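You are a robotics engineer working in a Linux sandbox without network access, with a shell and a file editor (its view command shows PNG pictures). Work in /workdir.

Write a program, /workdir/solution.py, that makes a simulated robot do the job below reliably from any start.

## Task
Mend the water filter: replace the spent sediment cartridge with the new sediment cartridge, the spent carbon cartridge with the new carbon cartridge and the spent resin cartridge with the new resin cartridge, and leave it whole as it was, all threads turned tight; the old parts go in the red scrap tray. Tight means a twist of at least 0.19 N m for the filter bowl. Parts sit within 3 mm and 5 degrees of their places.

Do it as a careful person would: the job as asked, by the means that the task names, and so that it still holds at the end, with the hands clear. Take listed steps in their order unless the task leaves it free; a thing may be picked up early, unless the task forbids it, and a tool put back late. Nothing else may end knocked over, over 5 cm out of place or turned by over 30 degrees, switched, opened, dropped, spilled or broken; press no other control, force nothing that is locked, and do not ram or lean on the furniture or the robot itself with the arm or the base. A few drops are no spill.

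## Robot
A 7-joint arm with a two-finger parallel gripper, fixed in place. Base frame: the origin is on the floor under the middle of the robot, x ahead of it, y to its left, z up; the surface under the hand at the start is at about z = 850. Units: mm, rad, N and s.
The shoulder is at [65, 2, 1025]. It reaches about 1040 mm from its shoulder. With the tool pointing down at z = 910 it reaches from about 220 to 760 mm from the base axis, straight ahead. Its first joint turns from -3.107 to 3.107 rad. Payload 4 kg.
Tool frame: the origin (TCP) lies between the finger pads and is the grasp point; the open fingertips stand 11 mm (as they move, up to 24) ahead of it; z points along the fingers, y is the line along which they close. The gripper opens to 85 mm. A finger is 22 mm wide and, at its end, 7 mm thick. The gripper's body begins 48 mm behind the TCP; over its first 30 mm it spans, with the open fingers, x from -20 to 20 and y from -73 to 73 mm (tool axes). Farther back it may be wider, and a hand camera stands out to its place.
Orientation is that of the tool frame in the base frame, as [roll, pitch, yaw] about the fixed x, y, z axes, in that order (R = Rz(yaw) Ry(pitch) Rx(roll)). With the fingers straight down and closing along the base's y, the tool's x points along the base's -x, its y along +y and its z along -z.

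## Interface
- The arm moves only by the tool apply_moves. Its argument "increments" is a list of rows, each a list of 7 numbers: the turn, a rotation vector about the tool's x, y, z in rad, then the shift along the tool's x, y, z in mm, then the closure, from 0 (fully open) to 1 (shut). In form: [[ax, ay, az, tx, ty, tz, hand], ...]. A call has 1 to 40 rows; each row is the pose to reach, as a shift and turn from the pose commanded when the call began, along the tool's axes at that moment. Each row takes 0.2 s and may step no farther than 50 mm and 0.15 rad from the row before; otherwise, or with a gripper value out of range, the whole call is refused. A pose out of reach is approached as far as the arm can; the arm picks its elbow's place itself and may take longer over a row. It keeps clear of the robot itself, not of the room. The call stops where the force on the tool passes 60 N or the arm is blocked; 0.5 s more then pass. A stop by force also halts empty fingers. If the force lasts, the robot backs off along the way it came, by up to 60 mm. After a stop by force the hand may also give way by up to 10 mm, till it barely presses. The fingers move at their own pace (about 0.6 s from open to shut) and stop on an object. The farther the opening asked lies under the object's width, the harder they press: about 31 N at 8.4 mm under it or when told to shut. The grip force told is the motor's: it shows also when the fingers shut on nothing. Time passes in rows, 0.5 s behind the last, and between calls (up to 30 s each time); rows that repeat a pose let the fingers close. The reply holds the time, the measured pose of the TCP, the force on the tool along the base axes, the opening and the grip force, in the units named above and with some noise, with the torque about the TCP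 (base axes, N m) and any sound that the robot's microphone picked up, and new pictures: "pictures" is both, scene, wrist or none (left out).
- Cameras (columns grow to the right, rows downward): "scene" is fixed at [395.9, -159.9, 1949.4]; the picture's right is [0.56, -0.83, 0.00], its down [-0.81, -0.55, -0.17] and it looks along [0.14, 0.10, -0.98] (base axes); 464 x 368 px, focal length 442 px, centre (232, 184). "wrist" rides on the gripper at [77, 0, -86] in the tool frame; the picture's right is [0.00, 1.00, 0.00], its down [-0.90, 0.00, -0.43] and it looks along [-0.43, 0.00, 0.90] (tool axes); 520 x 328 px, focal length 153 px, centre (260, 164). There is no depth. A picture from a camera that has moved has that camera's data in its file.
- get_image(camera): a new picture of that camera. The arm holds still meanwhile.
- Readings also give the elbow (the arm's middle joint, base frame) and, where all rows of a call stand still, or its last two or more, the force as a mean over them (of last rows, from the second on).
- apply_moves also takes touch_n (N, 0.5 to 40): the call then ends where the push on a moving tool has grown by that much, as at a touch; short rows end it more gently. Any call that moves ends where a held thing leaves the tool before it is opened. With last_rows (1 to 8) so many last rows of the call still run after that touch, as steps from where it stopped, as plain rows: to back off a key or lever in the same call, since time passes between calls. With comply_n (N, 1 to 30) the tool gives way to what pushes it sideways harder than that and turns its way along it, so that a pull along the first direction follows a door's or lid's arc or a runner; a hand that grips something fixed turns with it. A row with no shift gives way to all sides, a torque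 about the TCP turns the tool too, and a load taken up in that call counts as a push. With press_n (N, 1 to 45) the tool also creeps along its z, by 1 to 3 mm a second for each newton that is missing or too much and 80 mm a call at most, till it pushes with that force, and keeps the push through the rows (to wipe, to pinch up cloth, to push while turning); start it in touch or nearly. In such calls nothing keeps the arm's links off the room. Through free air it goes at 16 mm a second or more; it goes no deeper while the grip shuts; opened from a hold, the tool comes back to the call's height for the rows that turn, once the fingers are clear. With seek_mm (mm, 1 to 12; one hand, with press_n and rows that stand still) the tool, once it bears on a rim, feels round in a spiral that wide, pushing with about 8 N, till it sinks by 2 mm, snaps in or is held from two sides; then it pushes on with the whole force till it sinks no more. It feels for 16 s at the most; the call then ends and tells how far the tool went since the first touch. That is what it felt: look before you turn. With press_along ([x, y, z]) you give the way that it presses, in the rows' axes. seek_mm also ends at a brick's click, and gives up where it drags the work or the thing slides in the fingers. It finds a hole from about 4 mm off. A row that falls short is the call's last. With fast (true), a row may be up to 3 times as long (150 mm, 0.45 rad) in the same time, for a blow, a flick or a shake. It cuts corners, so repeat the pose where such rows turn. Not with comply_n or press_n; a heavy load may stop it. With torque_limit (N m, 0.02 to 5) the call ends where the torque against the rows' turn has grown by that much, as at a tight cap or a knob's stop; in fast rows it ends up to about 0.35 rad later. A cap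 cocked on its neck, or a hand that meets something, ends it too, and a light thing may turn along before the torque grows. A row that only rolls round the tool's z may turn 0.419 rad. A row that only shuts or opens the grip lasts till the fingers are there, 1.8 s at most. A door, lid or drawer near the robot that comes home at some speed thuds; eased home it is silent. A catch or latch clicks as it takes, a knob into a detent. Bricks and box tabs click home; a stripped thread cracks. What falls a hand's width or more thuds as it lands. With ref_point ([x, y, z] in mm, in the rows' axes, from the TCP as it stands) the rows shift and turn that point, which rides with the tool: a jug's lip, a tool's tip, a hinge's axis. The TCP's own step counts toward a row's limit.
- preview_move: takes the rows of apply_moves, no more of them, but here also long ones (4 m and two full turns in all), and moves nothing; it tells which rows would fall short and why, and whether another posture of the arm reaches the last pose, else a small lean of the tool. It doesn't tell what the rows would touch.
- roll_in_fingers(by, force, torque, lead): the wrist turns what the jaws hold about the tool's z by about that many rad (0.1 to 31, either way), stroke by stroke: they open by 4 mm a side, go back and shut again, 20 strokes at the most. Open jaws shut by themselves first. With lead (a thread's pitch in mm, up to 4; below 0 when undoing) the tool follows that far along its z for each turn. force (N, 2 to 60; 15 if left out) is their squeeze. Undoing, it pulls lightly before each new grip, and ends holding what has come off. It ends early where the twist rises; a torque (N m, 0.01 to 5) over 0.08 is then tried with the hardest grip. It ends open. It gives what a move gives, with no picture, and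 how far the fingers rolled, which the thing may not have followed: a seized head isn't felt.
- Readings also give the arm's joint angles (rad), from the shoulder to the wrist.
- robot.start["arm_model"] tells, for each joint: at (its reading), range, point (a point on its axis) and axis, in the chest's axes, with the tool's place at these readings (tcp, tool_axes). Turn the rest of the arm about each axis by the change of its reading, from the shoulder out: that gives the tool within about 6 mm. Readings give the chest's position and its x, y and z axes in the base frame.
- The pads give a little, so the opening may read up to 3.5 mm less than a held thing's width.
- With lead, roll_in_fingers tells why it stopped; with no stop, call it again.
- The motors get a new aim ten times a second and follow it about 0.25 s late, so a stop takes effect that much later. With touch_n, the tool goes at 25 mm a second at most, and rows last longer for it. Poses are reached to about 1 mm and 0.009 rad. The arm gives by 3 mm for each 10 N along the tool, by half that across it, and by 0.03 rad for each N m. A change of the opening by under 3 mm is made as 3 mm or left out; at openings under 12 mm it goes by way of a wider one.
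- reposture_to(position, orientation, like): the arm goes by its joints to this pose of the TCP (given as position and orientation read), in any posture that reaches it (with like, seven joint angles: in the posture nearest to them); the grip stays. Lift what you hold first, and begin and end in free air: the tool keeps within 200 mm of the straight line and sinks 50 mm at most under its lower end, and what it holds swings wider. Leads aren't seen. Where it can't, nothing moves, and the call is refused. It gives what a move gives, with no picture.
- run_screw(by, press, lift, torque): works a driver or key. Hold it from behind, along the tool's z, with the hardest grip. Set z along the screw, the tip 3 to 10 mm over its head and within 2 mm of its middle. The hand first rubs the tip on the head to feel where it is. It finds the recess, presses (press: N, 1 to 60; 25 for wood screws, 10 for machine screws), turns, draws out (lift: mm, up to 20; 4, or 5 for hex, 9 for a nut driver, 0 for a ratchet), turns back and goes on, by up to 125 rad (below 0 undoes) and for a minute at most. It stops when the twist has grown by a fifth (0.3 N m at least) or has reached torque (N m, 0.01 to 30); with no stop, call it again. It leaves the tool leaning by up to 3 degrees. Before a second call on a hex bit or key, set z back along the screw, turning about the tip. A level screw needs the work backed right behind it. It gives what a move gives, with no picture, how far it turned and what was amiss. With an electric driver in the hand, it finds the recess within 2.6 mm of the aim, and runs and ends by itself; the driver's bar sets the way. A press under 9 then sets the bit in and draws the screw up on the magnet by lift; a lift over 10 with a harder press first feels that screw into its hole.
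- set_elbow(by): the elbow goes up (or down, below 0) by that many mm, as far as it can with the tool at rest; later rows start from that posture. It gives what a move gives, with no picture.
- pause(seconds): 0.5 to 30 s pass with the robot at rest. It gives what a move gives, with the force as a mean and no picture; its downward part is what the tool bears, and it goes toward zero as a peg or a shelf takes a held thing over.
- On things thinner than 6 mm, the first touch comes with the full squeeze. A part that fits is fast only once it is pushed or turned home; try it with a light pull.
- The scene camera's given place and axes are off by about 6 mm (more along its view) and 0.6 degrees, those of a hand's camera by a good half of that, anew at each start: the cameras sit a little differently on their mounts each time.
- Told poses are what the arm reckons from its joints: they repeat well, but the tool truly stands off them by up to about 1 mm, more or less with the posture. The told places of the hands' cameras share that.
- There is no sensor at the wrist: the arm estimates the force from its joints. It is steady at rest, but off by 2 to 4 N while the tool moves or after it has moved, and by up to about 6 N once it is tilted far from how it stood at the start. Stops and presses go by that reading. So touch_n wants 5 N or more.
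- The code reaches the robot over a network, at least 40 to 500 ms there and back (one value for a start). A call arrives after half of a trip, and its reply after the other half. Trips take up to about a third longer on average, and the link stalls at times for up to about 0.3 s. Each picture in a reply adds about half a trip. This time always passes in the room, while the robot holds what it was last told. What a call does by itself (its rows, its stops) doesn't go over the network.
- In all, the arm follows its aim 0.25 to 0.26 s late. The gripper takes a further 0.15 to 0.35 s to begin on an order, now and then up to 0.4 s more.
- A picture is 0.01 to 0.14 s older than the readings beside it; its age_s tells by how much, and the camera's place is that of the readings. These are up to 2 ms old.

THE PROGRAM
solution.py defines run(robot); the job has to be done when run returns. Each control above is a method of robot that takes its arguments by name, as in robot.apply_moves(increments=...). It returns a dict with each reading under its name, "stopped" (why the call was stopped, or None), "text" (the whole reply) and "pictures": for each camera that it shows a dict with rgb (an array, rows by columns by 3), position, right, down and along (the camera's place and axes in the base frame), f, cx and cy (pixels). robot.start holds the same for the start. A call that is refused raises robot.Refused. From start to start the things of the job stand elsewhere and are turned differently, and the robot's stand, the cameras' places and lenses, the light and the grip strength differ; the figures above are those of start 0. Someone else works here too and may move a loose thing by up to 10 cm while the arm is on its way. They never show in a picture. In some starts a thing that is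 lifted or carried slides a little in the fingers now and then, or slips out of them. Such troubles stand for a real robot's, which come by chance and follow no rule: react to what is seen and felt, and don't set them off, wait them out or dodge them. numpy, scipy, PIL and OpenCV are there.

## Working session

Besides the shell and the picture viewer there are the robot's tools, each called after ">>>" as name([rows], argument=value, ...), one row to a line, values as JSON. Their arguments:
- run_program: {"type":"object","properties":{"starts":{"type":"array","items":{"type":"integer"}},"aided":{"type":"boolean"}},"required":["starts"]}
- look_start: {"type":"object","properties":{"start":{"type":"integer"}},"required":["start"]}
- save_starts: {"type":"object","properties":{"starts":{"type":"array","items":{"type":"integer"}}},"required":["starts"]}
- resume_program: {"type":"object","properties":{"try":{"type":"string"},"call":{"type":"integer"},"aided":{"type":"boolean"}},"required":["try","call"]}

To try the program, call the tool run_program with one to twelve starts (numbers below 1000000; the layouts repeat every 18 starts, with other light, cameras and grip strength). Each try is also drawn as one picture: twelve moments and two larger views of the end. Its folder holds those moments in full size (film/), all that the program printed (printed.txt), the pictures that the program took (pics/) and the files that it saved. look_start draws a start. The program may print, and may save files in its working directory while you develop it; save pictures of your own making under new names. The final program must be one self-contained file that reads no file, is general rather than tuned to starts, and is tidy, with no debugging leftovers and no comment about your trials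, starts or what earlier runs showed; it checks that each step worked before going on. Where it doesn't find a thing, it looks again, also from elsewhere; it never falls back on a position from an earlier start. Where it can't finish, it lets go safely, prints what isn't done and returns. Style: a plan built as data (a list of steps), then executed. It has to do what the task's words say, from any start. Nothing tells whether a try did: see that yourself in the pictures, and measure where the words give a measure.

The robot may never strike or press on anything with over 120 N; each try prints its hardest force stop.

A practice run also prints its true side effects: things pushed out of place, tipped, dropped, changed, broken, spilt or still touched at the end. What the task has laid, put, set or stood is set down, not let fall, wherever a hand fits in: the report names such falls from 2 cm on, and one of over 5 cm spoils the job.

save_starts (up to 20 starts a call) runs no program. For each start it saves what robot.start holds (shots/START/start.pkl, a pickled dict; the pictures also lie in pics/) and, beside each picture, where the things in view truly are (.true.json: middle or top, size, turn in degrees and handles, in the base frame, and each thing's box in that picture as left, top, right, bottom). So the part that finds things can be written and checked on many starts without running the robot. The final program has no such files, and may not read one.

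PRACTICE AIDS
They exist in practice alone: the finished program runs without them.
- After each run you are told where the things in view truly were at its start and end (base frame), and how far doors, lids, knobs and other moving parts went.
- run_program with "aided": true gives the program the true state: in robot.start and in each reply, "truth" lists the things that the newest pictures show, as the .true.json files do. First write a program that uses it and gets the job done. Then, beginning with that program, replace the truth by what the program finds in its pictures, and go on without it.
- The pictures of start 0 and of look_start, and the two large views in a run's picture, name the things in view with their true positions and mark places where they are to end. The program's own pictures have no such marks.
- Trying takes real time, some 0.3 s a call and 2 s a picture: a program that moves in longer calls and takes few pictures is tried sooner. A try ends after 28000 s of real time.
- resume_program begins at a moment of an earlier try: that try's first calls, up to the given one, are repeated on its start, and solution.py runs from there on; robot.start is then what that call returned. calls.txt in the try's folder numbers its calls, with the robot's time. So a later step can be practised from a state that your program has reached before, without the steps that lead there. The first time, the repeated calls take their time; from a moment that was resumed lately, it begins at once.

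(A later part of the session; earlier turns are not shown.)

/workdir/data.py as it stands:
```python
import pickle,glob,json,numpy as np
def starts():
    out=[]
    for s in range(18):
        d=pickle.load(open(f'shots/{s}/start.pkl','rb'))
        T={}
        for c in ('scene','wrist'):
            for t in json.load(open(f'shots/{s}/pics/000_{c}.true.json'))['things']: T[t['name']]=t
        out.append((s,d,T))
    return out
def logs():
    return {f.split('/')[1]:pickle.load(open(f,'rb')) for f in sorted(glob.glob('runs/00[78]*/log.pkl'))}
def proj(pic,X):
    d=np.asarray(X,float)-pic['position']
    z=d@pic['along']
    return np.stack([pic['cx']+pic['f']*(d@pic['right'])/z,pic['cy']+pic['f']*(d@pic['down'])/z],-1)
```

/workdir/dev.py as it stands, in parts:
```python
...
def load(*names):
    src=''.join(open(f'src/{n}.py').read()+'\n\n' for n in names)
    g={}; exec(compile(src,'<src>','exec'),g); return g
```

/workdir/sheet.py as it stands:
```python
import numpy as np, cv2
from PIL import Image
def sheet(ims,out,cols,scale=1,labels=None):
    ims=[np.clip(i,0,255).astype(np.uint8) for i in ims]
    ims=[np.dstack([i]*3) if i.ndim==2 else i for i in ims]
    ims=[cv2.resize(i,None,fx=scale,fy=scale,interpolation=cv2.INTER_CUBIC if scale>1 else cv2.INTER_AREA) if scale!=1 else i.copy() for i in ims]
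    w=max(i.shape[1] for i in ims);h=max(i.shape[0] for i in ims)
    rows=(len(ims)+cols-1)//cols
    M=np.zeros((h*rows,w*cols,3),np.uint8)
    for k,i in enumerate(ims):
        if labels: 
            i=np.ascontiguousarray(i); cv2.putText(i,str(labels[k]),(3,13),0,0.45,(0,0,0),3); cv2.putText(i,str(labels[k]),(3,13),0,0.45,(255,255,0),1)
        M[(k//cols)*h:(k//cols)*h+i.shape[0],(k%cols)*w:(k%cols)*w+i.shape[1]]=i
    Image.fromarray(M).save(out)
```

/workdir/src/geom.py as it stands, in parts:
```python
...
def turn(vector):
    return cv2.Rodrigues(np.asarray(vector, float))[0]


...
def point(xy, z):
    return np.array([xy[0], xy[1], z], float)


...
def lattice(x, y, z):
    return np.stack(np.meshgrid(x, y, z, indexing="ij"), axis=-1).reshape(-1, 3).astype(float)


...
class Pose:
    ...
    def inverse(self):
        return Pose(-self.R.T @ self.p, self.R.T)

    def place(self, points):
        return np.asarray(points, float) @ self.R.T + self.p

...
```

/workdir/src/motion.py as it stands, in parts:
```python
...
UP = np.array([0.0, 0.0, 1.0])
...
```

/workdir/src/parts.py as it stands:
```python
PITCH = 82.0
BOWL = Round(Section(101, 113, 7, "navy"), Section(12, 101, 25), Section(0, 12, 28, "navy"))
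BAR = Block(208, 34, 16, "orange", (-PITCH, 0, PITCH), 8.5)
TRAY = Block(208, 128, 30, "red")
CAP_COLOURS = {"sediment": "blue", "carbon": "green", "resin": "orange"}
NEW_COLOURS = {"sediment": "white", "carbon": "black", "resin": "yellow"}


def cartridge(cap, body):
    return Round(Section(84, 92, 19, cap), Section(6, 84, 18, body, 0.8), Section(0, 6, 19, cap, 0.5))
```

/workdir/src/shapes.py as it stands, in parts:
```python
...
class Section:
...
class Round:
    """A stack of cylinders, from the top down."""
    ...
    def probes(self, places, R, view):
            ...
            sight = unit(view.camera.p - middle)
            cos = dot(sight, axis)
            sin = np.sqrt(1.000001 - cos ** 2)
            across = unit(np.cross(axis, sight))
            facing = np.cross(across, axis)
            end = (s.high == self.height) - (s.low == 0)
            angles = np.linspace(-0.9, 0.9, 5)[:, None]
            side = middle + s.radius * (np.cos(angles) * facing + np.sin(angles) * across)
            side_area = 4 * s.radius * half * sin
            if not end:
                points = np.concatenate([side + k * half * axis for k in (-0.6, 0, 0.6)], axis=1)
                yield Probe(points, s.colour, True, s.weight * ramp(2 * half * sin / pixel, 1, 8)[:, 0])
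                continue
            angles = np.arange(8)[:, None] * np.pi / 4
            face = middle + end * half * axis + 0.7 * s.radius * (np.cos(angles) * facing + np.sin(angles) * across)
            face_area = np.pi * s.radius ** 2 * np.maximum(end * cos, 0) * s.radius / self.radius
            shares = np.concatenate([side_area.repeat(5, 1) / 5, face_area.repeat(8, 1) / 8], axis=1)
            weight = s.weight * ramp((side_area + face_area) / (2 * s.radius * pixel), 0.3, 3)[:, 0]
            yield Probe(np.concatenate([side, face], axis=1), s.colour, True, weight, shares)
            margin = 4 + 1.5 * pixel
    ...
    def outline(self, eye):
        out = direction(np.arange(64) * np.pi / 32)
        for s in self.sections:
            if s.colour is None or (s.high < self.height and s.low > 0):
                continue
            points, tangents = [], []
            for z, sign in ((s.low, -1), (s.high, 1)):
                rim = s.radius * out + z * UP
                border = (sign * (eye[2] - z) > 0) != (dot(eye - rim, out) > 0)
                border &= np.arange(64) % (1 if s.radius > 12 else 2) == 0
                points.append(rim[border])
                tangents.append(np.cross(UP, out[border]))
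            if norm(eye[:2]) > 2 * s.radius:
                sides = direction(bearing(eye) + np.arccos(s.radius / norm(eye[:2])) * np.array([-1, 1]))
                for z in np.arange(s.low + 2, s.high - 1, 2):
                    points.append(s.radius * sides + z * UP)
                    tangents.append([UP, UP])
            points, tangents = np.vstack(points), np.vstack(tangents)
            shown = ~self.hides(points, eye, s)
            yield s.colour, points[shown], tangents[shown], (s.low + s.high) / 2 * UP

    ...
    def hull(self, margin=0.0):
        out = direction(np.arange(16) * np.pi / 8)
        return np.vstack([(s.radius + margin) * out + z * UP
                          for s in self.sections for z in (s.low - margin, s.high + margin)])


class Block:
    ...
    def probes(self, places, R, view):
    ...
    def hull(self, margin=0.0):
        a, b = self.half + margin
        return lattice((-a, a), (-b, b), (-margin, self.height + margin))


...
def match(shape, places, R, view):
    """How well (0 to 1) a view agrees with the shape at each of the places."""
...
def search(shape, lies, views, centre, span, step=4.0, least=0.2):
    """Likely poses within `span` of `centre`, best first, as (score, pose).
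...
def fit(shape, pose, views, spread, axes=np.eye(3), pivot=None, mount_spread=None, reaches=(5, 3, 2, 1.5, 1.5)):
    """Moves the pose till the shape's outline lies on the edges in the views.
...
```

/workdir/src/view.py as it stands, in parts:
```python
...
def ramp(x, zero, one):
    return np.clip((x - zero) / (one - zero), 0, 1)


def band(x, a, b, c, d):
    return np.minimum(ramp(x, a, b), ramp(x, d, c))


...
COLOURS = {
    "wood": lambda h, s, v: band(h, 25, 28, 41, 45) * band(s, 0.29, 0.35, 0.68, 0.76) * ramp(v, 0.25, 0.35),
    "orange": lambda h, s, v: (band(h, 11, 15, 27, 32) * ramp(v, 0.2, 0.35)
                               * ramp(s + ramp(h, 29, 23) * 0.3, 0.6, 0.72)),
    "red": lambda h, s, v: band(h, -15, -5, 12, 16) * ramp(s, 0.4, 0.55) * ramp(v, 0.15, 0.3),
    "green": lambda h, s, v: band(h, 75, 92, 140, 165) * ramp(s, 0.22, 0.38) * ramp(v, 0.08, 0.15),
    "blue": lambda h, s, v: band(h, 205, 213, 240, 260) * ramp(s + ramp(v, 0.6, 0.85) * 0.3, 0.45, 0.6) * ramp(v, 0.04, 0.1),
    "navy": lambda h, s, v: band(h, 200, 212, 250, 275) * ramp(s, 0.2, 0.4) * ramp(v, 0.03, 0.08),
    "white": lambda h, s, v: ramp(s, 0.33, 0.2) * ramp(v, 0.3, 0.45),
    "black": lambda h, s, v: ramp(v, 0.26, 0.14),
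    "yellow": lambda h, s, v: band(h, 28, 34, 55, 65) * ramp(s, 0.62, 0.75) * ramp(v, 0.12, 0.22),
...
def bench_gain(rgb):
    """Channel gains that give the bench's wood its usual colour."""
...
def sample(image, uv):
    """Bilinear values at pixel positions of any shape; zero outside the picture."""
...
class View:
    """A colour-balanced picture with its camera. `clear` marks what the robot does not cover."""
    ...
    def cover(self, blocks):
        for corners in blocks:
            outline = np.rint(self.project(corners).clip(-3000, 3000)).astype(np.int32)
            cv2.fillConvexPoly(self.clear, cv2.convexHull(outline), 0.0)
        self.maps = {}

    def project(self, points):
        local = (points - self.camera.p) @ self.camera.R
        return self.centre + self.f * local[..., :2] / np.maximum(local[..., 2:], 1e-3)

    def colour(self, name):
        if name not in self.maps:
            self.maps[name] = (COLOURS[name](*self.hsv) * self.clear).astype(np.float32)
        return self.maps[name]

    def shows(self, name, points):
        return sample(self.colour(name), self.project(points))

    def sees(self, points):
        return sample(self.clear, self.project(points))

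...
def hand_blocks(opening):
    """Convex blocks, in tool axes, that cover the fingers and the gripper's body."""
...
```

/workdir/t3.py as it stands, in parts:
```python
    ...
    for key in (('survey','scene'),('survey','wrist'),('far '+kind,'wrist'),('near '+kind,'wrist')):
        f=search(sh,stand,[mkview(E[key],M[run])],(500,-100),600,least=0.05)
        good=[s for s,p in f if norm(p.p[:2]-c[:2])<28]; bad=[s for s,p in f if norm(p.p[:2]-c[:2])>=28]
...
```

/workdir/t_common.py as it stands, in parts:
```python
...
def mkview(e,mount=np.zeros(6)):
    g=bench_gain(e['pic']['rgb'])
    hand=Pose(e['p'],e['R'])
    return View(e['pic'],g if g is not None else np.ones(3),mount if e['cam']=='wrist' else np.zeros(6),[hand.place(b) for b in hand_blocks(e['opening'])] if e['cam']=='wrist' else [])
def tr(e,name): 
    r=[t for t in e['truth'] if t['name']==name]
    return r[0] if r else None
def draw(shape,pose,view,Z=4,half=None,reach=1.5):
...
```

View /workdir/v/a.png

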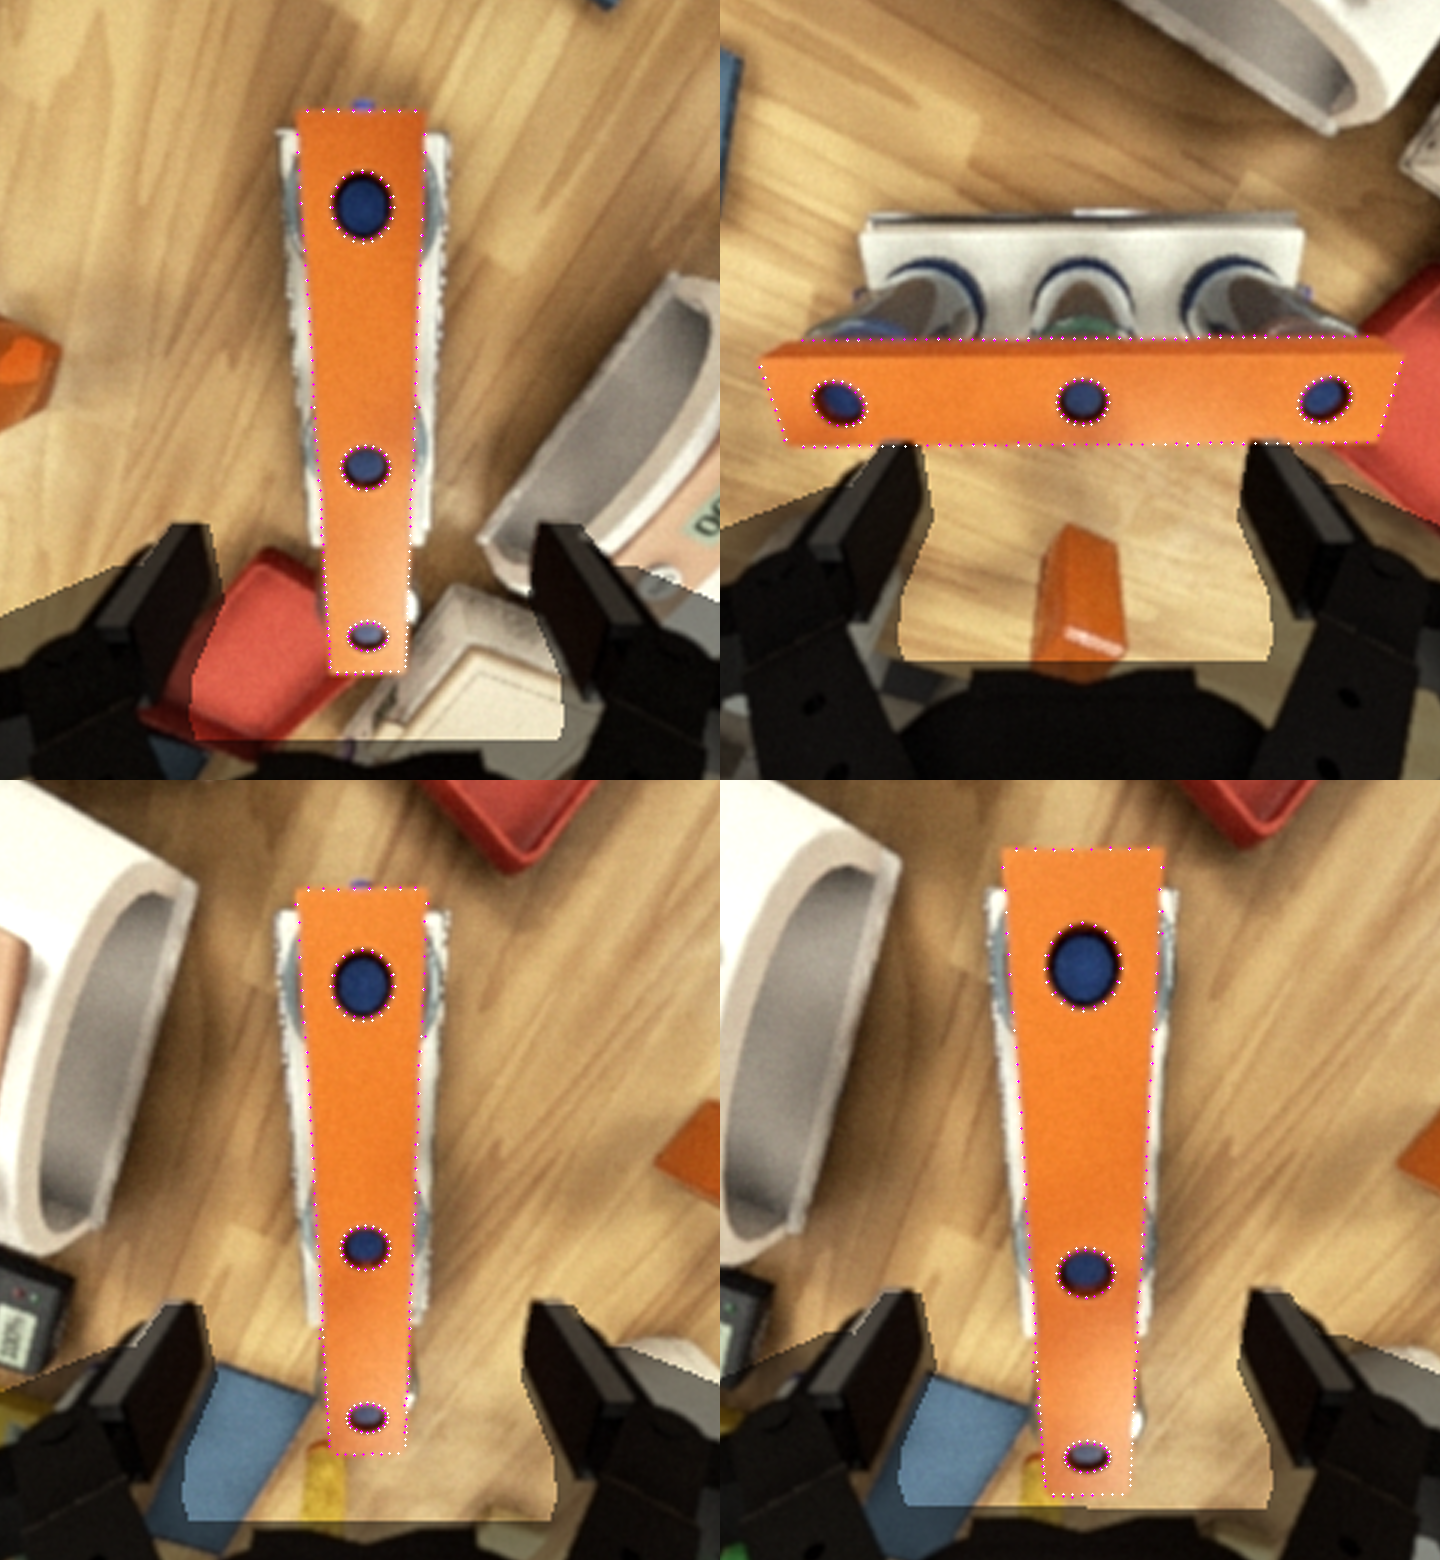

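```bash
cd /workdir && cat > t3b.py <<'E'
from t_common import *
import pickle
L=data.logs(); M=pickle.load(open('mounts.pkl','rb'))
ims=[];lab=[]
for run,l in L.items():
  E={(e['tag'],e['cam']):e for e in l}
  for kind in ('resin',):
    for tag in ('far ','near ','held '):
      e=E[tag+kind,'wrist']; v=mkview(e,M[run]); t=tr(e,'new %s cartridge'%kind)
      u=v.project(np.array(t['centre'])+30*UP).astype(int)
      ims.append(v.rgb[max(u[1]-45,0):u[1]+45,u[0]-37:u[0]+37]); 
      top=sample(np.dstack(v.hsv),v.project(np.array(t['centre'])+46*UP+lattice((-8,0,8),(-8,0,8),0)))
      lab.append('%d %.2f %.2f'%tuple(np.median(top,0)))
sheet(ims,'v/a.png',10,2,lab)
E
python3 t3b.py && echo ok
```

```text
ok
```

View /workdir/v/a.png

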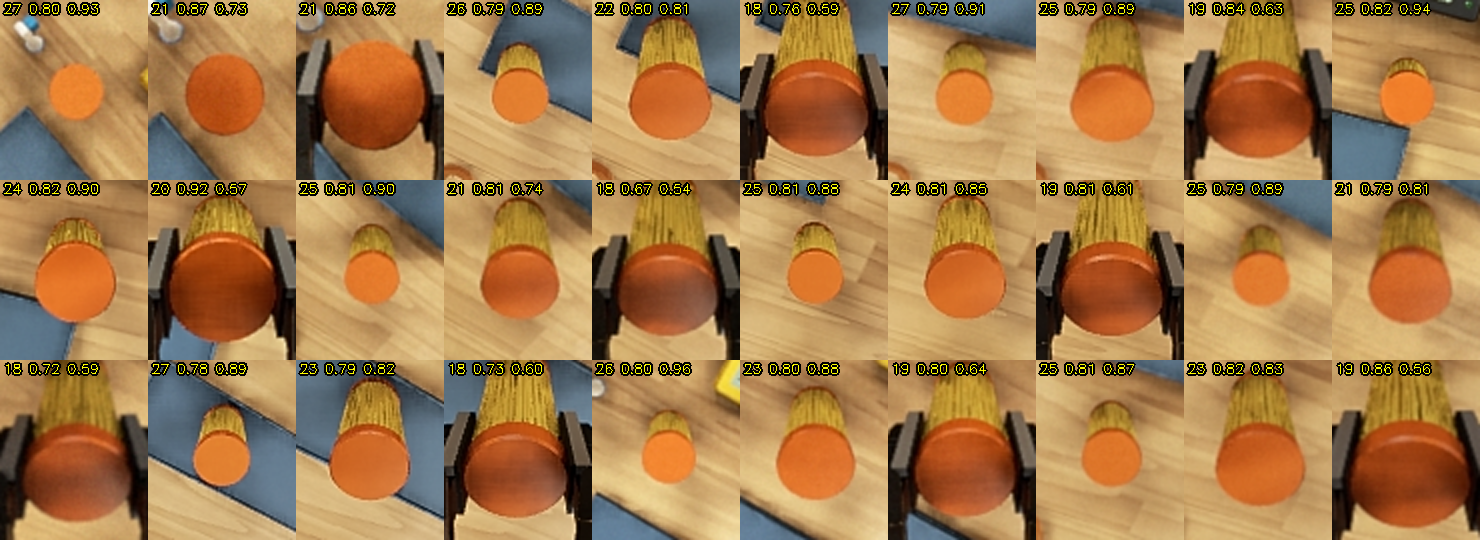

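```bash
cd /workdir && python3 - <<'E'
s=open('src/shapes.py').read()
s=s.replace("""            side_area = 4 * s.radius * half * sin
""","""            aslant = np.maximum(sin - self.radius / (pixel * view.f), 0)
            side_area = 4 * s.radius * half * aslant
""").replace("ramp(2 * half * sin / pixel, 1, 8)","ramp(2 * half * aslant / pixel, 1, 8)")
open('src/shapes.py','w').write(s)
E
cat > t4.py <<'E'
from t_common import *
import pickle
L=data.logs(); M=pickle.load(open('mounts.pkl','rb'))
for h in (4,5,6,7,8):
  for rad in (18.5,19,19.5):
    acc=[]
    for run,l in L.items():
      E={(e['tag'],e['cam']):e for e in l}
      for kind in CAP_COLOURS:
        sh=Round(Section(92-h,92,rad,CAP_COLOURS[kind]),Section(5,92-h,18),Section(0,5,rad,CAP_COLOURS[kind]))
        c=np.array(tr(E['far '+kind,'wrist'],'new %s cartridge'%kind)['centre'])
        key=run+kind
        vs=globals().setdefault('V',{}).setdefault(key,None) or [mkview(E[k+kind,'wrist'],M[run]) for k in ('far ','near ','around ')]
        V[key]=vs
        r=fit(sh,Pose(c-46*UP),vs,[2,2,4,0,0,0],reaches=(2,1.5))
        acc.append([*(r.pose.p+46*UP-c),r.support])
    print(h,rad,np.round(np.mean(acc,0),2),np.round(np.std(acc,0),2))
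E
python3 t4.py
```

```text
4 18.5 [ 0.2  -0.05 -0.27  0.61] [0.43 0.54 0.58 0.08]
4 19 [ 0.03 -0.12 -0.95  0.61] [0.47 0.54 0.47 0.08]
4 19.5 [-0.18 -0.18 -1.7   0.6 ] [0.46 0.52 0.57 0.09]
5 18.5 [ 0.29 -0.02 -0.26  0.63] [0.45 0.55 0.57 0.08]
5 19 [ 0.05 -0.1  -1.    0.63] [0.44 0.53 0.44 0.08]
5 19.5 [-0.22 -0.19 -1.8   0.62] [0.42 0.51 0.56 0.08]
6 18.5 [ 0.32 -0.   -0.29  0.66] [0.41 0.55 0.56 0.07]
6 19 [ 0.   -0.11 -1.09  0.66] [0.42 0.52 0.43 0.08]
6 19.5 [-0.32 -0.23 -1.9   0.67] [0.42 0.52 0.55 0.08]
7 18.5 [ 0.25 -0.02 -0.4   0.7 ] [0.41 0.54 0.58 0.07]
7 19 [-0.09 -0.14 -1.15  0.71] [0.41 0.52 0.45 0.08]
7 19.5 [-0.44 -0.26 -1.88  0.71] [0.43 0.53 0.58 0.08]
8 18.5 [ 0.13 -0.06 -0.45  0.74] [0.4  0.53 0.59 0.08]
8 19 [-0.22 -0.18 -1.12  0.74] [0.41 0.52 0.45 0.07]
8 19.5 [-0.58 -0.3  -1.79  0.72] [0.45 0.55 0.61 0.08]
```

```bash
cd /workdir && sed -i 's/for h in (4,5,6,7,8)/for h in (8,9,10)/; s/for rad in (18.5,19,19.5)/for rad in (18.5,18.8)/' t4.py && python3 t4.py && sed -i 's/Section(84, 92, 19, cap), Section(6, 84, 18, body, 0.8), Section(0, 6, 19, cap, 0.5)/Section(84, 92, 18.6, cap), Section(8, 84, 18, body, 0.8), Section(0, 8, 18.6, cap, 0.5)/' src/parts.py && python3 t3.py
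```

```text
8 18.5 [ 0.13 -0.06 -0.45  0.74] [0.4  0.53 0.59 0.08]
8 18.8 [-0.08 -0.13 -0.85  0.74] [0.41 0.52 0.48 0.07]
9 18.5 [-0.02 -0.1  -0.41  0.75] [0.39 0.51 0.56 0.08]
9 18.8 [-0.21 -0.17 -0.79  0.74] [0.41 0.52 0.45 0.07]
10 18.5 [-0.15 -0.13 -0.39  0.74] [0.41 0.51 0.52 0.08]
10 18.8 [-0.35 -0.21 -0.81  0.73] [0.42 0.52 0.43 0.07]
start14 sed  0.60/0.00 0.14/0.00 0.91/0.00 0.77/0.00 [-0.5 -0.2 -0.6] 0.71 147 [ 0.  -0.3  0. ] held [-0.   0.6  0. ] [-0.  0.] 0.49 33
start14 car  0.87/0.00 0.74/0.00 0.67/0.00 0.72/0.00 [0.4 0.8 0.1] 0.72 156 [ 0.1  0.2 -0.1] held [-0.7  0.3  0.3] [0.6 0.5] 0.68 49Traceback (most recent call last):
  File "/workdir/t3.py", line 17, in <module>
    r=fit(sh,f[0][1],vs,[6,6,4,0,0,0])
             ~^^^
IndexError: list index out of range
```

```bash
cd /workdir && cat > t3c.py <<'E'
from t_common import *
import pickle
L=data.logs(); M=pickle.load(open('mounts.pkl','rb'))
run='007_start14'; l=L[run];E={(e['tag'],e['cam']):e for e in l}
for kind,key in (('resin',('near resin','wrist')),('sediment',('survey','wrist'))):
  e=E[key]; v=mkview(e,M[run]); sh=cartridge(CAP_COLOURS[kind],NEW_COLOURS[kind])
  c=np.array(tr(e,'new %s cartridge'%kind)['centre'])-46*UP
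  print(c,v.camera.p,match(sh,c[None],np.eye(3),v))
  for pr in sh.probes(c[None],np.eye(3),v): print(pr.colour,pr.wanted,np.round(pr.weight,2),np.round(v.shows(pr.colour,pr.points),1),np.round(v.sees(pr.points).mean(),1),np.round(np.median(sample(np.dstack(v.hsv),v.project(pr.points))[0],0),2))
E
python3 t3c.py
```

```text
[658. 638. 850.] [ 658.05317707  638.44615979 1092.13919443] [1.]
orange True [1.] [[0.9 0.8 0.9 1.  1.  1.  1.  1.  1.  1.  1.  1.  1. ]] 1.0 [23.14  0.83  0.77]
orange False [1.] [[0. 0. 0. 0. 0. 0. 0. 0.]] 1.0 [32.48  0.54  0.71]
yellow True [0.] [[0. 0. 0. 0. 0. 0. 0. 0. 0. 0. 0. 0. 0. 0. 0.]] 1.0 [22.51  0.84  0.78]
orange True [0.] [[1. 1. 1. 1. 1. 1. 1. 1. 1. 1. 1. 1. 1.]] 1.0 [21.52  0.87  0.75]
orange False [0.] [[1. 1. 1. 1. 1. 1. 1. 1.]] 1.0 [23.01  0.84  0.77]
[671. 432. 850.] [ 475.87886964  199.13389367 1292.03896924] [0.12892799]
blue True [1.] [[0.  0.5 0.8 0.6 0.  0.7 0.6 0.7 0.4 0.4 0.4 0.4 0.7]] 1.0 [214.46   0.3    0.8 ]
blue False [1.] [[0. 0. 0. 0. 0. 0. 0. 0.]] 1.0 [35.15  0.46  0.6 ]
white True [0.8] [[0.3 0.  0.  0.  0.  0.1 0.3 0.2 0.3 0.2 0.  0.1 0.2 0.2 0.2]] 1.0 [37.02  0.31  0.66]
blue True [0.17] [[0. 0. 0. 0. 0. 0. 0. 0. 0. 0. 0. 0. 0.]] 1.0 [26.77  0.32  0.42]
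blue False [0.17] [[0. 0. 0. 0. 0. 0. 0. 0.]] 1.0 [34.4   0.48  0.7 ]
```

```bash
cd /workdir && python3 - <<'E'
s=open('src/view.py').read()
s=s.replace('"white": lambda h, s, v: ramp(s, 0.33, 0.2) * ramp(v, 0.3, 0.45)','"white": lambda h, s, v: ramp(s, 0.45, 0.33) * ramp(v, 0.3, 0.42)')
s=s.replace('''"blue": lambda h, s, v: band(h, 205, 213, 240, 260) * ramp(s + ramp(v, 0.6, 0.85) * 0.3, 0.45, 0.6) * ramp(v, 0.04, 0.1),''','''"blue": lambda h, s, v: (band(h, 203, 211, 240, 260) * ramp(v, 0.04, 0.1)
                             * ramp(s + ramp(v, 0.55, 0.75) * 0.32, 0.45, 0.58)),''')
open('src/view.py','w').write(s)
E
sed -i 's/(500,-100),600/(500,-100),800/' t3.py; python3 t3.py
```

```text
start14 sed  0.86/0.00 0.66/0.00 0.96/0.00 0.87/0.00 [-0.5 -0.2 -0.6] 0.73 151 [ 0.  -0.3  0. ] held [-0.   0.6  0. ] [-0.  0.] 0.49 33
start14 car  0.87/0.00 0.74/0.00 0.67/0.00 0.72/0.00 [0.4 0.8 0.1] 0.72 156 [ 0.1  0.2 -0.1] held [-0.7  0.3  0.3] [0.6 0.5] 0.68 49
start14 res  0.87/0.33 0.00/0.53 0.94/0.00 1.00/0.00 [-0.2 -0.4  1.8] 0.91 117 [-0.1 -0.3 -0.1] held [-0.7 -0.   1. ] [-0. -0.] 1.0 31
start2 sed  0.84/0.00 0.84/0.00 0.83/0.00 0.77/0.00 [-0.1 -0.2 -1.3] 0.66 143 [ 0.4 -0.1  0. ] held [ 0.2  0.  -0.4] [0.4 0.2] 0.73 53
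start2 car  0.83/0.00 0.75/0.00 0.73/0.00 0.74/0.00 [ 0.7 -0.4 -0.4] 0.79 170 [-0.   0.1 -0.1] held [-0.5 -1.6 -0.2] [ 0.7 -0. ] 0.81 59
start2 res  0.69/0.20 0.75/0.54 0.59/0.10 0.70/0.00 [ 0.6 -0.8 -1.9] 0.79 170 [ 0.1 -0.   0.2] held [-0.1 -0.3 -1.2] [0.4 0.4] 0.81 59
start10 sed  0.77/0.00 0.73/0.00 0.85/0.14 0.75/0.17 [-0.5 -0.5 -0.7] 0.64 138 [-0.  -0.2  0.1] held [-0.3 -1.  -0.6] [ 0.3 -0.2] 0.49 36
start10 car  0.72/0.00 0.77/0.00 0.66/0.00 0.65/0.00 [-0.1 -0.2 -1.1] 0.68 147 [-0.2 -0.   0.2] held [-0.1 -0.3 -1.2] [ 0.5 -0.7] 0.82 60
start10 res  0.64/0.63 0.62/0.46 0.60/0.10 0.67/0.00 [ 0.1 -0.  -0.7] 0.73 157 [-0.3  0.   0.1] held [-0.3 -0.9 -0.3] [ 0.3 -0.3] 0.82 60
start12 sed  0.73/0.00 0.82/0.00 0.81/0.16 0.72/0.00 [1.  0.3 0.1] 0.64 140 [ 0.1 -0.3 -0.1] held [-0.2 -0.5  0.4] [0. 0.] 0.46 33
start12 car  0.79/0.00 0.84/0.00 0.79/0.11 0.70/0.00 [ 0.2 -0.  -0.8] 0.71 154 [-0.  -0.4  0. ] held [-0.5 -0.1 -0.7] [0.4 0.3] 0.77 55
start12 res  0.90/0.40 0.29/0.35 0.79/0.00 0.82/0.23 [0.1 0.  1.5] 0.66 139 [ 0.5 -0.2 -0.3] held [-0.7  0.6  1.3] [0.  0.1] 0.73 52
start13 sed  0.79/0.00 0.77/0.00 0.86/0.00 0.77/0.00 [ 0.1 -0.   0.1] 0.64 138 [ 0.5  0.1 -0. ] held [0.1 0.4 0.3] [0.1 0.1] 0.46 34
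start13 car  0.83/0.00 0.95/0.00 0.86/0.00 0.92/0.00 [-0.5  0.4 -0.5] 0.7 152 [ 0.1  0.3 -0. ] held [-0.1  0.1 -0.7] [0.7 0.1] 0.82 59
start13 res  0.71/0.27 0.88/0.62 0.77/0.00 0.84/0.00 [ 0.4 -0.2 -0.5] 0.76 164 [ 0.   0.2 -0. ] held [-0.2 -0.3 -0.1] [0.3 0.2] 0.84 61
start16 sed  0.78/0.00 0.77/0.00 0.84/0.14 0.74/0.00 [ 0.6  0.6 -0.5] 0.65 140 [ 0.4  0.2 -0. ] held [ 0.1 -0.2  0.2] [0.1 0.1] 0.4 29
start16 car  0.82/0.00 0.86/0.00 0.75/0.00 0.77/0.00 [ 1.  -0.4 -0.5] 0.77 167 [-0.   0.1  0. ] held [-0.1 -0.3 -0.5] [0.5 0.2] 0.84 61
start16 res  0.78/0.17 0.76/0.62 0.68/0.00 0.72/0.00 [ 0.6  0.1 -0.7] 0.8 175 [ 0.2 -0.2 -0. ] held [-0.1  0.1 -0.4] [0.3 0.1] 0.79 58
start3 sed  0.75/0.00 0.75/0.00 0.89/0.00 0.78/0.00 [ 0.  -0.8  1. ] 0.64 138 [ 0.2 -0.3 -0.2] held [-0.3 -0.4  0.9] [-0.1 -0. ] 0.47 34
start3 car  0.77/0.00 0.76/0.00 0.66/0.00 0.67/0.12 [-0.4 -1.2 -0.7] 0.67 143 [-0.   0.1  0.1] held [-0.2 -0.4 -1. ] [0.7 0.5] 0.69 49
start3 res  0.00/0.24 0.51/0.40 0.68/0.10 0.72/0.11 [ 0.2 -0.7  1. ] 0.66 144 [ 0.1  0.1 -0.2] held [-0.9  0.   1. ] [0.4 0.3] 0.78 56
start4 sed  0.81/0.00 0.79/0.00 0.84/0.00 0.75/0.00 [ 0.2  0.9 -0.3] 0.65 140 [ 0.4  0.1 -0. ] held [-0.   0.6  0.2] [0.2 0.1] 0.49 36
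start4 car  0.84/0.00 0.87/0.00 0.77/0.00 0.70/0.00 [0.1 0.6 0.2] 0.73 158 [ 0.2  0.1 -0.1] held [-0.4  0.2  0.2] [0.5 0.1] 0.79 57
start4 res  0.42/0.15 0.71/0.56 0.65/0.00 0.69/0.00 [-1.1  0.5 -2.3] 0.75 163 [-0.3 -0.4  0.4] held [ 0.5  0.5 -1.9] [ 0.3 -0.1] 0.75 55
start5 sed  0.78/0.00 0.77/0.00 0.81/0.00 0.72/0.00 [-0.   0.2 -1.3] 0.64 140 [0.1 0.1 0.2] held [-0.4 -0.4 -0.7] [0.6 0.1] 0.47 35
start5 car  0.71/0.16 0.91/0.00 0.87/0.00 0.90/0.00 [ 0.3  0.  -1.4] 0.76 166 [0.1 0.  0.1] held [ 0.  -0.2 -0.9] [0.6 0.3] 0.88 64
start5 res  0.88/0.62 0.91/0.26 0.72/0.00 0.73/0.00 [ 0.  -0.  -0.4] 0.72 154 [0.2 0.2 0. ] held [-0.2  0.1 -0.3] [0.2 0.2] 0.76 55
start7 sed  0.94/0.00 0.77/0.00 0.82/0.17 0.73/0.19 [-0.4  0.8 -0.9] 0.62 133 [-0.3 -0.1  0.2] held [-0.5  0.3 -1.9] [0.9 0.1] 0.29 21
start7 car  0.90/0.00 0.69/0.00 0.68/0.00 0.66/0.00 [0.3 0.2 0.4] 0.59 128 [ 0.2  0.  -0. ] held [-0.9  0.1  0. ] [0.8 0.1] 0.65 47
start7 res  0.78/0.61 0.77/0.00 0.70/0.00 0.81/0.00 [ 0.5  0.6 -0.1] 0.76 164 [-0.1  0.2 -0.1] held [-0.3  0.  -0.1] [0.3 0.2] 0.79 58
```

View /workdir/v/a.png

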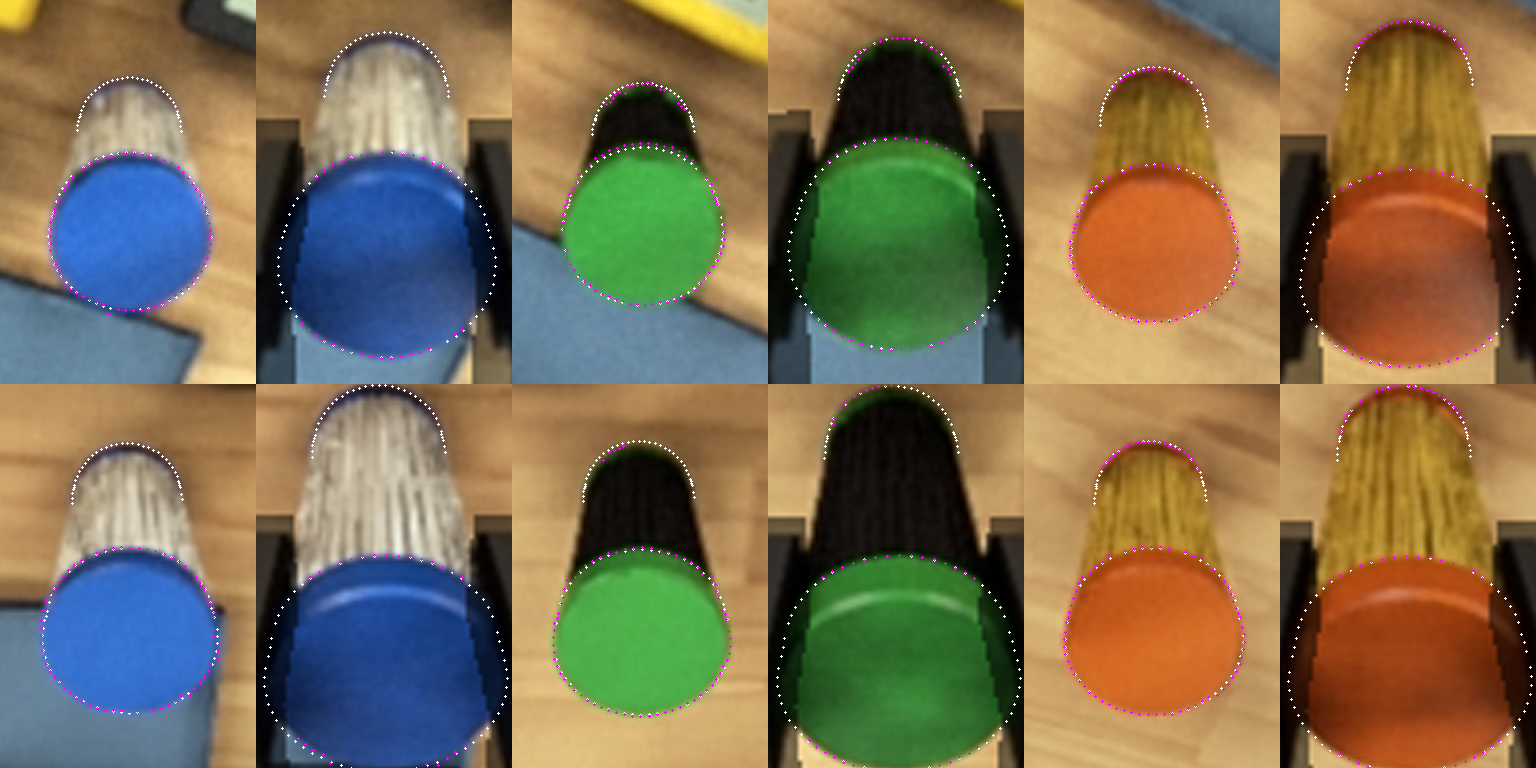

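```bash
cd /workdir && python3 - <<'E'
s=open('src/view.py').read()
s=s.replace('''    "black": lambda''','''    "dim": lambda h, s, v: ramp(v, 0.55, 0.4),
    "black": lambda''')
s=s.replace('''    def colour(self, name):
        if name not in self.maps:
            self.maps[name] = (COLOURS[name](*self.hsv) * self.clear).astype(np.float32)
''','''    def colour(self, name):
        if name not in self.maps:
            either = np.max([COLOURS[one](*self.hsv) for one in name.split(" or ")], axis=0)
            self.maps[name] = (either * self.clear).astype(np.float32)
''')
open('src/view.py','w').write(s)
s=open('src/shapes.py').read()
s=s.replace("            yield s.colour, points[shown], tangents[shown], (s.low + s.high) / 2 * UP",
"""            colour = s.colour + " or dim" if s.low == 0 and eye[2] > self.height else s.colour
            yield colour, points[shown], tangents[shown], (s.low + s.high) / 2 * UP""")
open('src/shapes.py','w').write(s)
E
python3 t3.py | awk '{print $1,$2,$(NF-8),$(NF-7),$(NF-6),$(NF-5),$(NF-4),$(NF-3),$(NF-2),$(NF-1),$NF}' | grep sed
cat runs/005_start0/pics/095_wrist.json | head -c 600; echo
cat > t5.py <<'E'
from t_common import *
import pickle,json,glob
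from PIL import Image
def filev(f,op=85,mount=np.zeros(6)):
    j=json.load(open(f.replace('.png','.json'))); j['rgb']=np.array(Image.open(f).convert('RGB'))
    for k,a in (('f','focal_px'),): 
        if k not in j: print(j.keys())
    return j
print({k:v for k,v in filev('runs/005_start0/pics/095_wrist.png').items() if k!='rgb'})
E
python3 t5.py
```

```text
start14 sed ] held [0.3 0.5 0.1] [-0.2 -0.2] 0.69 46
start2 sed held [ 0.1 0. -0.3] [0.3 0.2] 0.85 62
start10 sed [-0.5 -0.7 -0.3] [ 0.4 -0. ] 0.85 63
start12 sed -0.2] held [-0.8 -0.5 0.4] [0.4 0.1] 0.9 65
start13 sed held [-0.4 0. 0.6] [ 0.3 -0.1] 0.78 58
start16 sed -0.1] held [-0.2 -0. 0.3] [0.2 0.2] 0.81 59
start3 sed -0.3] held [-0.8 -0.3 1.2] [-0. 0.] 0.81 58
start4 sed held [-0.1 0.6 0.2] [0.2 0. ] 0.84 61
start5 sed ] held [-0. -0.3 -0.6] [0.3 0.2] 0.84 63
start7 sed [ 0. 0.4 -2.2] [0.7 0. ] 0.71 51
{"position": [459.7, 47.6, 1075.4], "right": [1.0, -0.0025, -0.0028], "down": [-0.0011, -0.9017, 0.4323], "along": [-0.0037, -0.4323, -0.9017], "f": 152.7, "cx": 260.0, "cy": 164.0, "age_s": 0.033}
{'position': [459.7, 47.6, 1075.4], 'right': [1.0, -0.0025, -0.0028], 'down': [-0.0011, -0.9017, 0.4323], 'along': [-0.0037, -0.4323, -0.9017], 'f': 152.7, 'cx': 260.0, 'cy': 164.0, 'age_s': 0.033}
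```

```bash
cd /workdir && cat >> t_common.py <<'E'
import json,pickle,glob
from PIL import Image
def filev(f,op=85,mount=np.zeros(6)):
    j=json.load(open(f.replace('.png','.json'))); j['rgb']=np.array(Image.open(f).convert('RGB'))
    g=bench_gain(j['rgb']); v=View(j,g,mount,[])
    if 'wrist' in f:
        cam=Pose(np.array([77.,0,-86]),np.array([[0,1,0],[-.9017,0,-.4323],[-.4323,0,.9017]]).T)
        v.hand=v.told@cam.inverse(); v.cover([v.hand.place(b) for b in hand_blocks(op)])
    return v
E
cat > t5.py <<'E'
from t_common import *
L=data.logs(); M=pickle.load(open('mounts.pkl','rb'))
ims=[]
for peg,col,cr in ((7,12,28),(7.5,12,28),(8,12,28),(7,10,28),(7,14,28),(7,12,27.5),(7,12,27)):
  B=Round(Section(101,113,peg,'navy'),Section(col,101,25),Section(0,col,cr,'navy')); acc=[]
  for run,l in L.items():
    e=[e for e in l if e['tag']=='barcarry'][0]; v=mkview(e,M[run]); hand=Pose(e['p'],e['R'])
    t=tr(e,'steady bar'); v.cover([Pose(np.array(t['centre'])-8*UP,turn(np.radians(t['yaw'])*UP)).place(BAR.hull(3))])
    t=tr(e,'water filter base'); pose=Pose(point(t['centre'],886),turn(np.radians(t['yaw'])*UP))
    row=Row(B,(-82,0,82)); r=fit(row,pose,[v],[2,2,2,0,0,.02],reaches=(3,2,1.5))
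    acc.append([*(r.pose.p-pose.p),r.support,r.count,match(row,r.pose.p[None],r.pose.R,v)[0]])
    if len(ims)<3: ims.append(draw(row,r.pose,v,3,(70,110)))
  print(peg,col,cr,np.round(np.mean(acc,0),2),np.round(np.std(acc,0),2),np.round(np.min(acc,0)[3:],2))
vs=[filev('runs/003_start0/pics/%03d_wrist.png'%k) for k in (4,6)]
r=fit(BAR,Pose(np.array([585.,-44,987]),turn(np.pi/2*UP)),vs,[.5,.5,0,0,0,.003],mount_spread=[3,3,6,.006,.006,.006],reaches=(9,7,5,3,2,1.5,1.5)); m0=r.mount; print(r.support,m0)
M['s0']=m0; pickle.dump(M,open('mounts.pkl','wb'))
for f,op in (('004_start0/pics/050',85),('004_start0/pics/052',85),('005_start0/pics/094',85),('005_start0/pics/095',85),('005_start0/pics/097',70)):
    v=filev('runs/%s_wrist.png'%f,op,m0); s=search(BOWL,[Pose(BENCH*UP)],[v],(500,0),500,least=.05)
    r=fit(BOWL,s[0][1],[v],[4,4,0,0,0,0])
    print(f,[round(x[0],2) for x in s[:3]],np.round(r.pose.p,1),round(r.support,2),r.count)
ims.append(draw(BOWL,r.pose,v,3,(70,110)))
for f in ('004_start0/pics/051','004_start0/pics/069','005_start0/pics/093'):
    v=filev('runs/%s_scene.png'%f); s=search(BOWL,[Pose(BENCH*UP)],[v],(500,0),500,least=.05); print([(round(x[0],2),x[1].p[:2]) for x in s[:3]])
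sheet(ims,'v/a.png',4)
lies=[Pose(BENCH*UP,turn(a*UP)) for a in np.arange(0,np.pi,np.pi/30)]
for run,l in L.items():
    t=tr(l[2],'red scrap tray') ; out=''
    for e in (l[2],l[3],l[-1]):
        v=mkview(e,M[run]); s=search(TRAY,lies,[v],(500,-300),600,step=6)
        if not s: out+=' none'; continue
        r=fit(TRAY,s[0][1],[v],[6,6,0,0,0,.06])
        out+=' | %s %s %.1f %.2f'%([round(float(x[0]),2) for x in s[:2]],np.round(r.pose.p[:2]-t['top'][:2]),(np.degrees(r.pose.heading)-t['yaw']+90)%180-90,r.support)
    print(run,out)
E
python3 t5.py
```

```text
7 12 28 [  0.47   0.39  -0.79   0.8  161.7    0.23] [ 0.67  0.45  0.49  0.07 44.79  0.1 ] [7.2e-01 8.3e+01 7.0e-02]
7.5 12 28 [  0.3    0.34  -0.76   0.91 182.6    0.21] [ 0.55  0.44  0.45  0.05 48.96  0.1 ] [8.3e-01 9.6e+01 6.0e-02]
8 12 28 [ 1.400e-01  2.600e-01 -5.600e-01  9.200e-01  1.864e+02  2.000e-01] [ 0.43  0.43  0.41  0.05 49.37  0.1 ] [8.3e-01 9.9e+01 6.0e-02]
7 10 28 [  0.52   0.4   -0.83   0.8  158.5    0.3 ] [ 0.68  0.44  0.49  0.07 44.84  0.11] [ 0.7  80.    0.09]
7 14 28 [  0.42   0.38  -0.74   0.8  164.9    0.21] [ 0.66  0.46  0.51  0.06 45.58  0.11] [7.0e-01 8.3e+01 6.0e-02]
7 12 27.5 [  0.26   0.32  -0.65   0.86 172.7    0.26] [ 0.57  0.49  0.39  0.06 47.74  0.12] [7.9e-01 9.0e+01 7.0e-02]
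7 12 27 [ 5.000e-02  2.800e-01 -4.600e-01  8.900e-01  1.761e+02  2.900e-01] [ 0.44  0.5   0.26  0.05 45.91  0.12] [8.1e-01 9.3e+01 7.0e-02]
0.0 [0. 0. 0. 0. 0. 0.]
004_start0/pics/050 [np.float64(0.6), np.float64(0.24), np.float64(0.21)] [462.6 -31.1 850. ] 0.97 84
004_start0/pics/052 [np.float64(0.44), np.float64(0.37), np.float64(0.37)] [674.8 183.6 850. ] 0.14 10
005_start0/pics/094 [np.float64(0.57), np.float64(0.23), np.float64(0.18)] [462.6 -30.9 850. ] 0.95 83
005_start0/pics/095 [np.float64(0.42), np.float64(0.22)] [462.6 -29.9 850. ] 0.64 56
005_start0/pics/097 [np.float64(0.29), np.float64(0.1), np.float64(0.1)] [462.5 -31.6 850. ] 0.62 54
[(np.float64(0.63), array([ 600., -128.])), (np.float64(0.59), array([600., -44.])), (np.float64(0.49), array([592.,  48.]))]
[(np.float64(0.82), array([464., -32.])), (np.float64(0.66), array([ 600., -128.])), (np.float64(0.6), array([600., -44.]))]
[(np.float64(0.8), array([464., -32.])), (np.float64(0.65), array([ 600., -128.])), (np.float64(0.58), array([600., -44.]))]
007_start14  | [0.88, 0.6] [-8. -5.] -0.9 0.74 | [0.98, 0.58] [-1.  1.] -0.4 0.84 | [0.99, 0.58] [-0.  0.] -0.5 0.94
007_start2  | [1.0, 0.57] [  3. -14.] 0.7 0.78 | [0.99, 0.59] [-1.  1.] 0.6 0.99 | [0.99, 0.55] [-1.  0.] 0.5 0.96
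008_start10  | [1.0, 0.55] [-0. 13.] -0.8 0.91 | [0.98, 0.59] [-1. -1.] -1.1 0.69 | [0.99, 0.55] [2. 0.] -0.3 0.84
008_start12  | [1.0, 0.55] [27. -2.] 0.7 0.95 | [0.99, 0.58] [-2.  0.] -0.0 0.92 | [0.99, 0.59] [-0.  1.] 0.2 0.89
008_start13  | [1.0, 0.75] [-9. -9.] -0.1 0.85 | [1.0, 0.58] [1. 0.] -1.0 0.88 | [0.99, 0.55] [2. 2.] -0.2 0.84
008_start16  | [1.0, 0.56] [ 4. -6.] 1.7 0.73 | [0.98, 0.6] [1. 0.] 0.6 0.89 | [0.99, 0.55] [1. 0.] 0.4 0.97
008_start3  | [1.0, 0.55] [  6. -15.] -0.9 0.73 | [0.95, 0.6] [ 3. -1.] 0.3 0.84 | [0.99, 0.57] [2. 1.] 0.1 0.79
008_start4  | [0.71, 0.55] [-2. -7.] 0.0 0.61 | [0.98, 0.6] [-0.  2.] -0.2 0.89 | [0.99, 0.55] [-0.  1.] -0.1 0.90
008_start5  | [1.0, 0.55] [ 7. 17.] 0.5 0.87 | [1.0, 0.59] [-0.  0.] 0.0 0.90 | [0.99, 0.55] [-1.  0.] 0.1 0.90
008_start7  | [1.0, 0.55] [-6. -1.] -0.5 0.91 | [0.98, 0.59] [-1.  1.] -0.3 0.98 | [0.99, 0.55] [-1.  1.] -0.3 0.95
```

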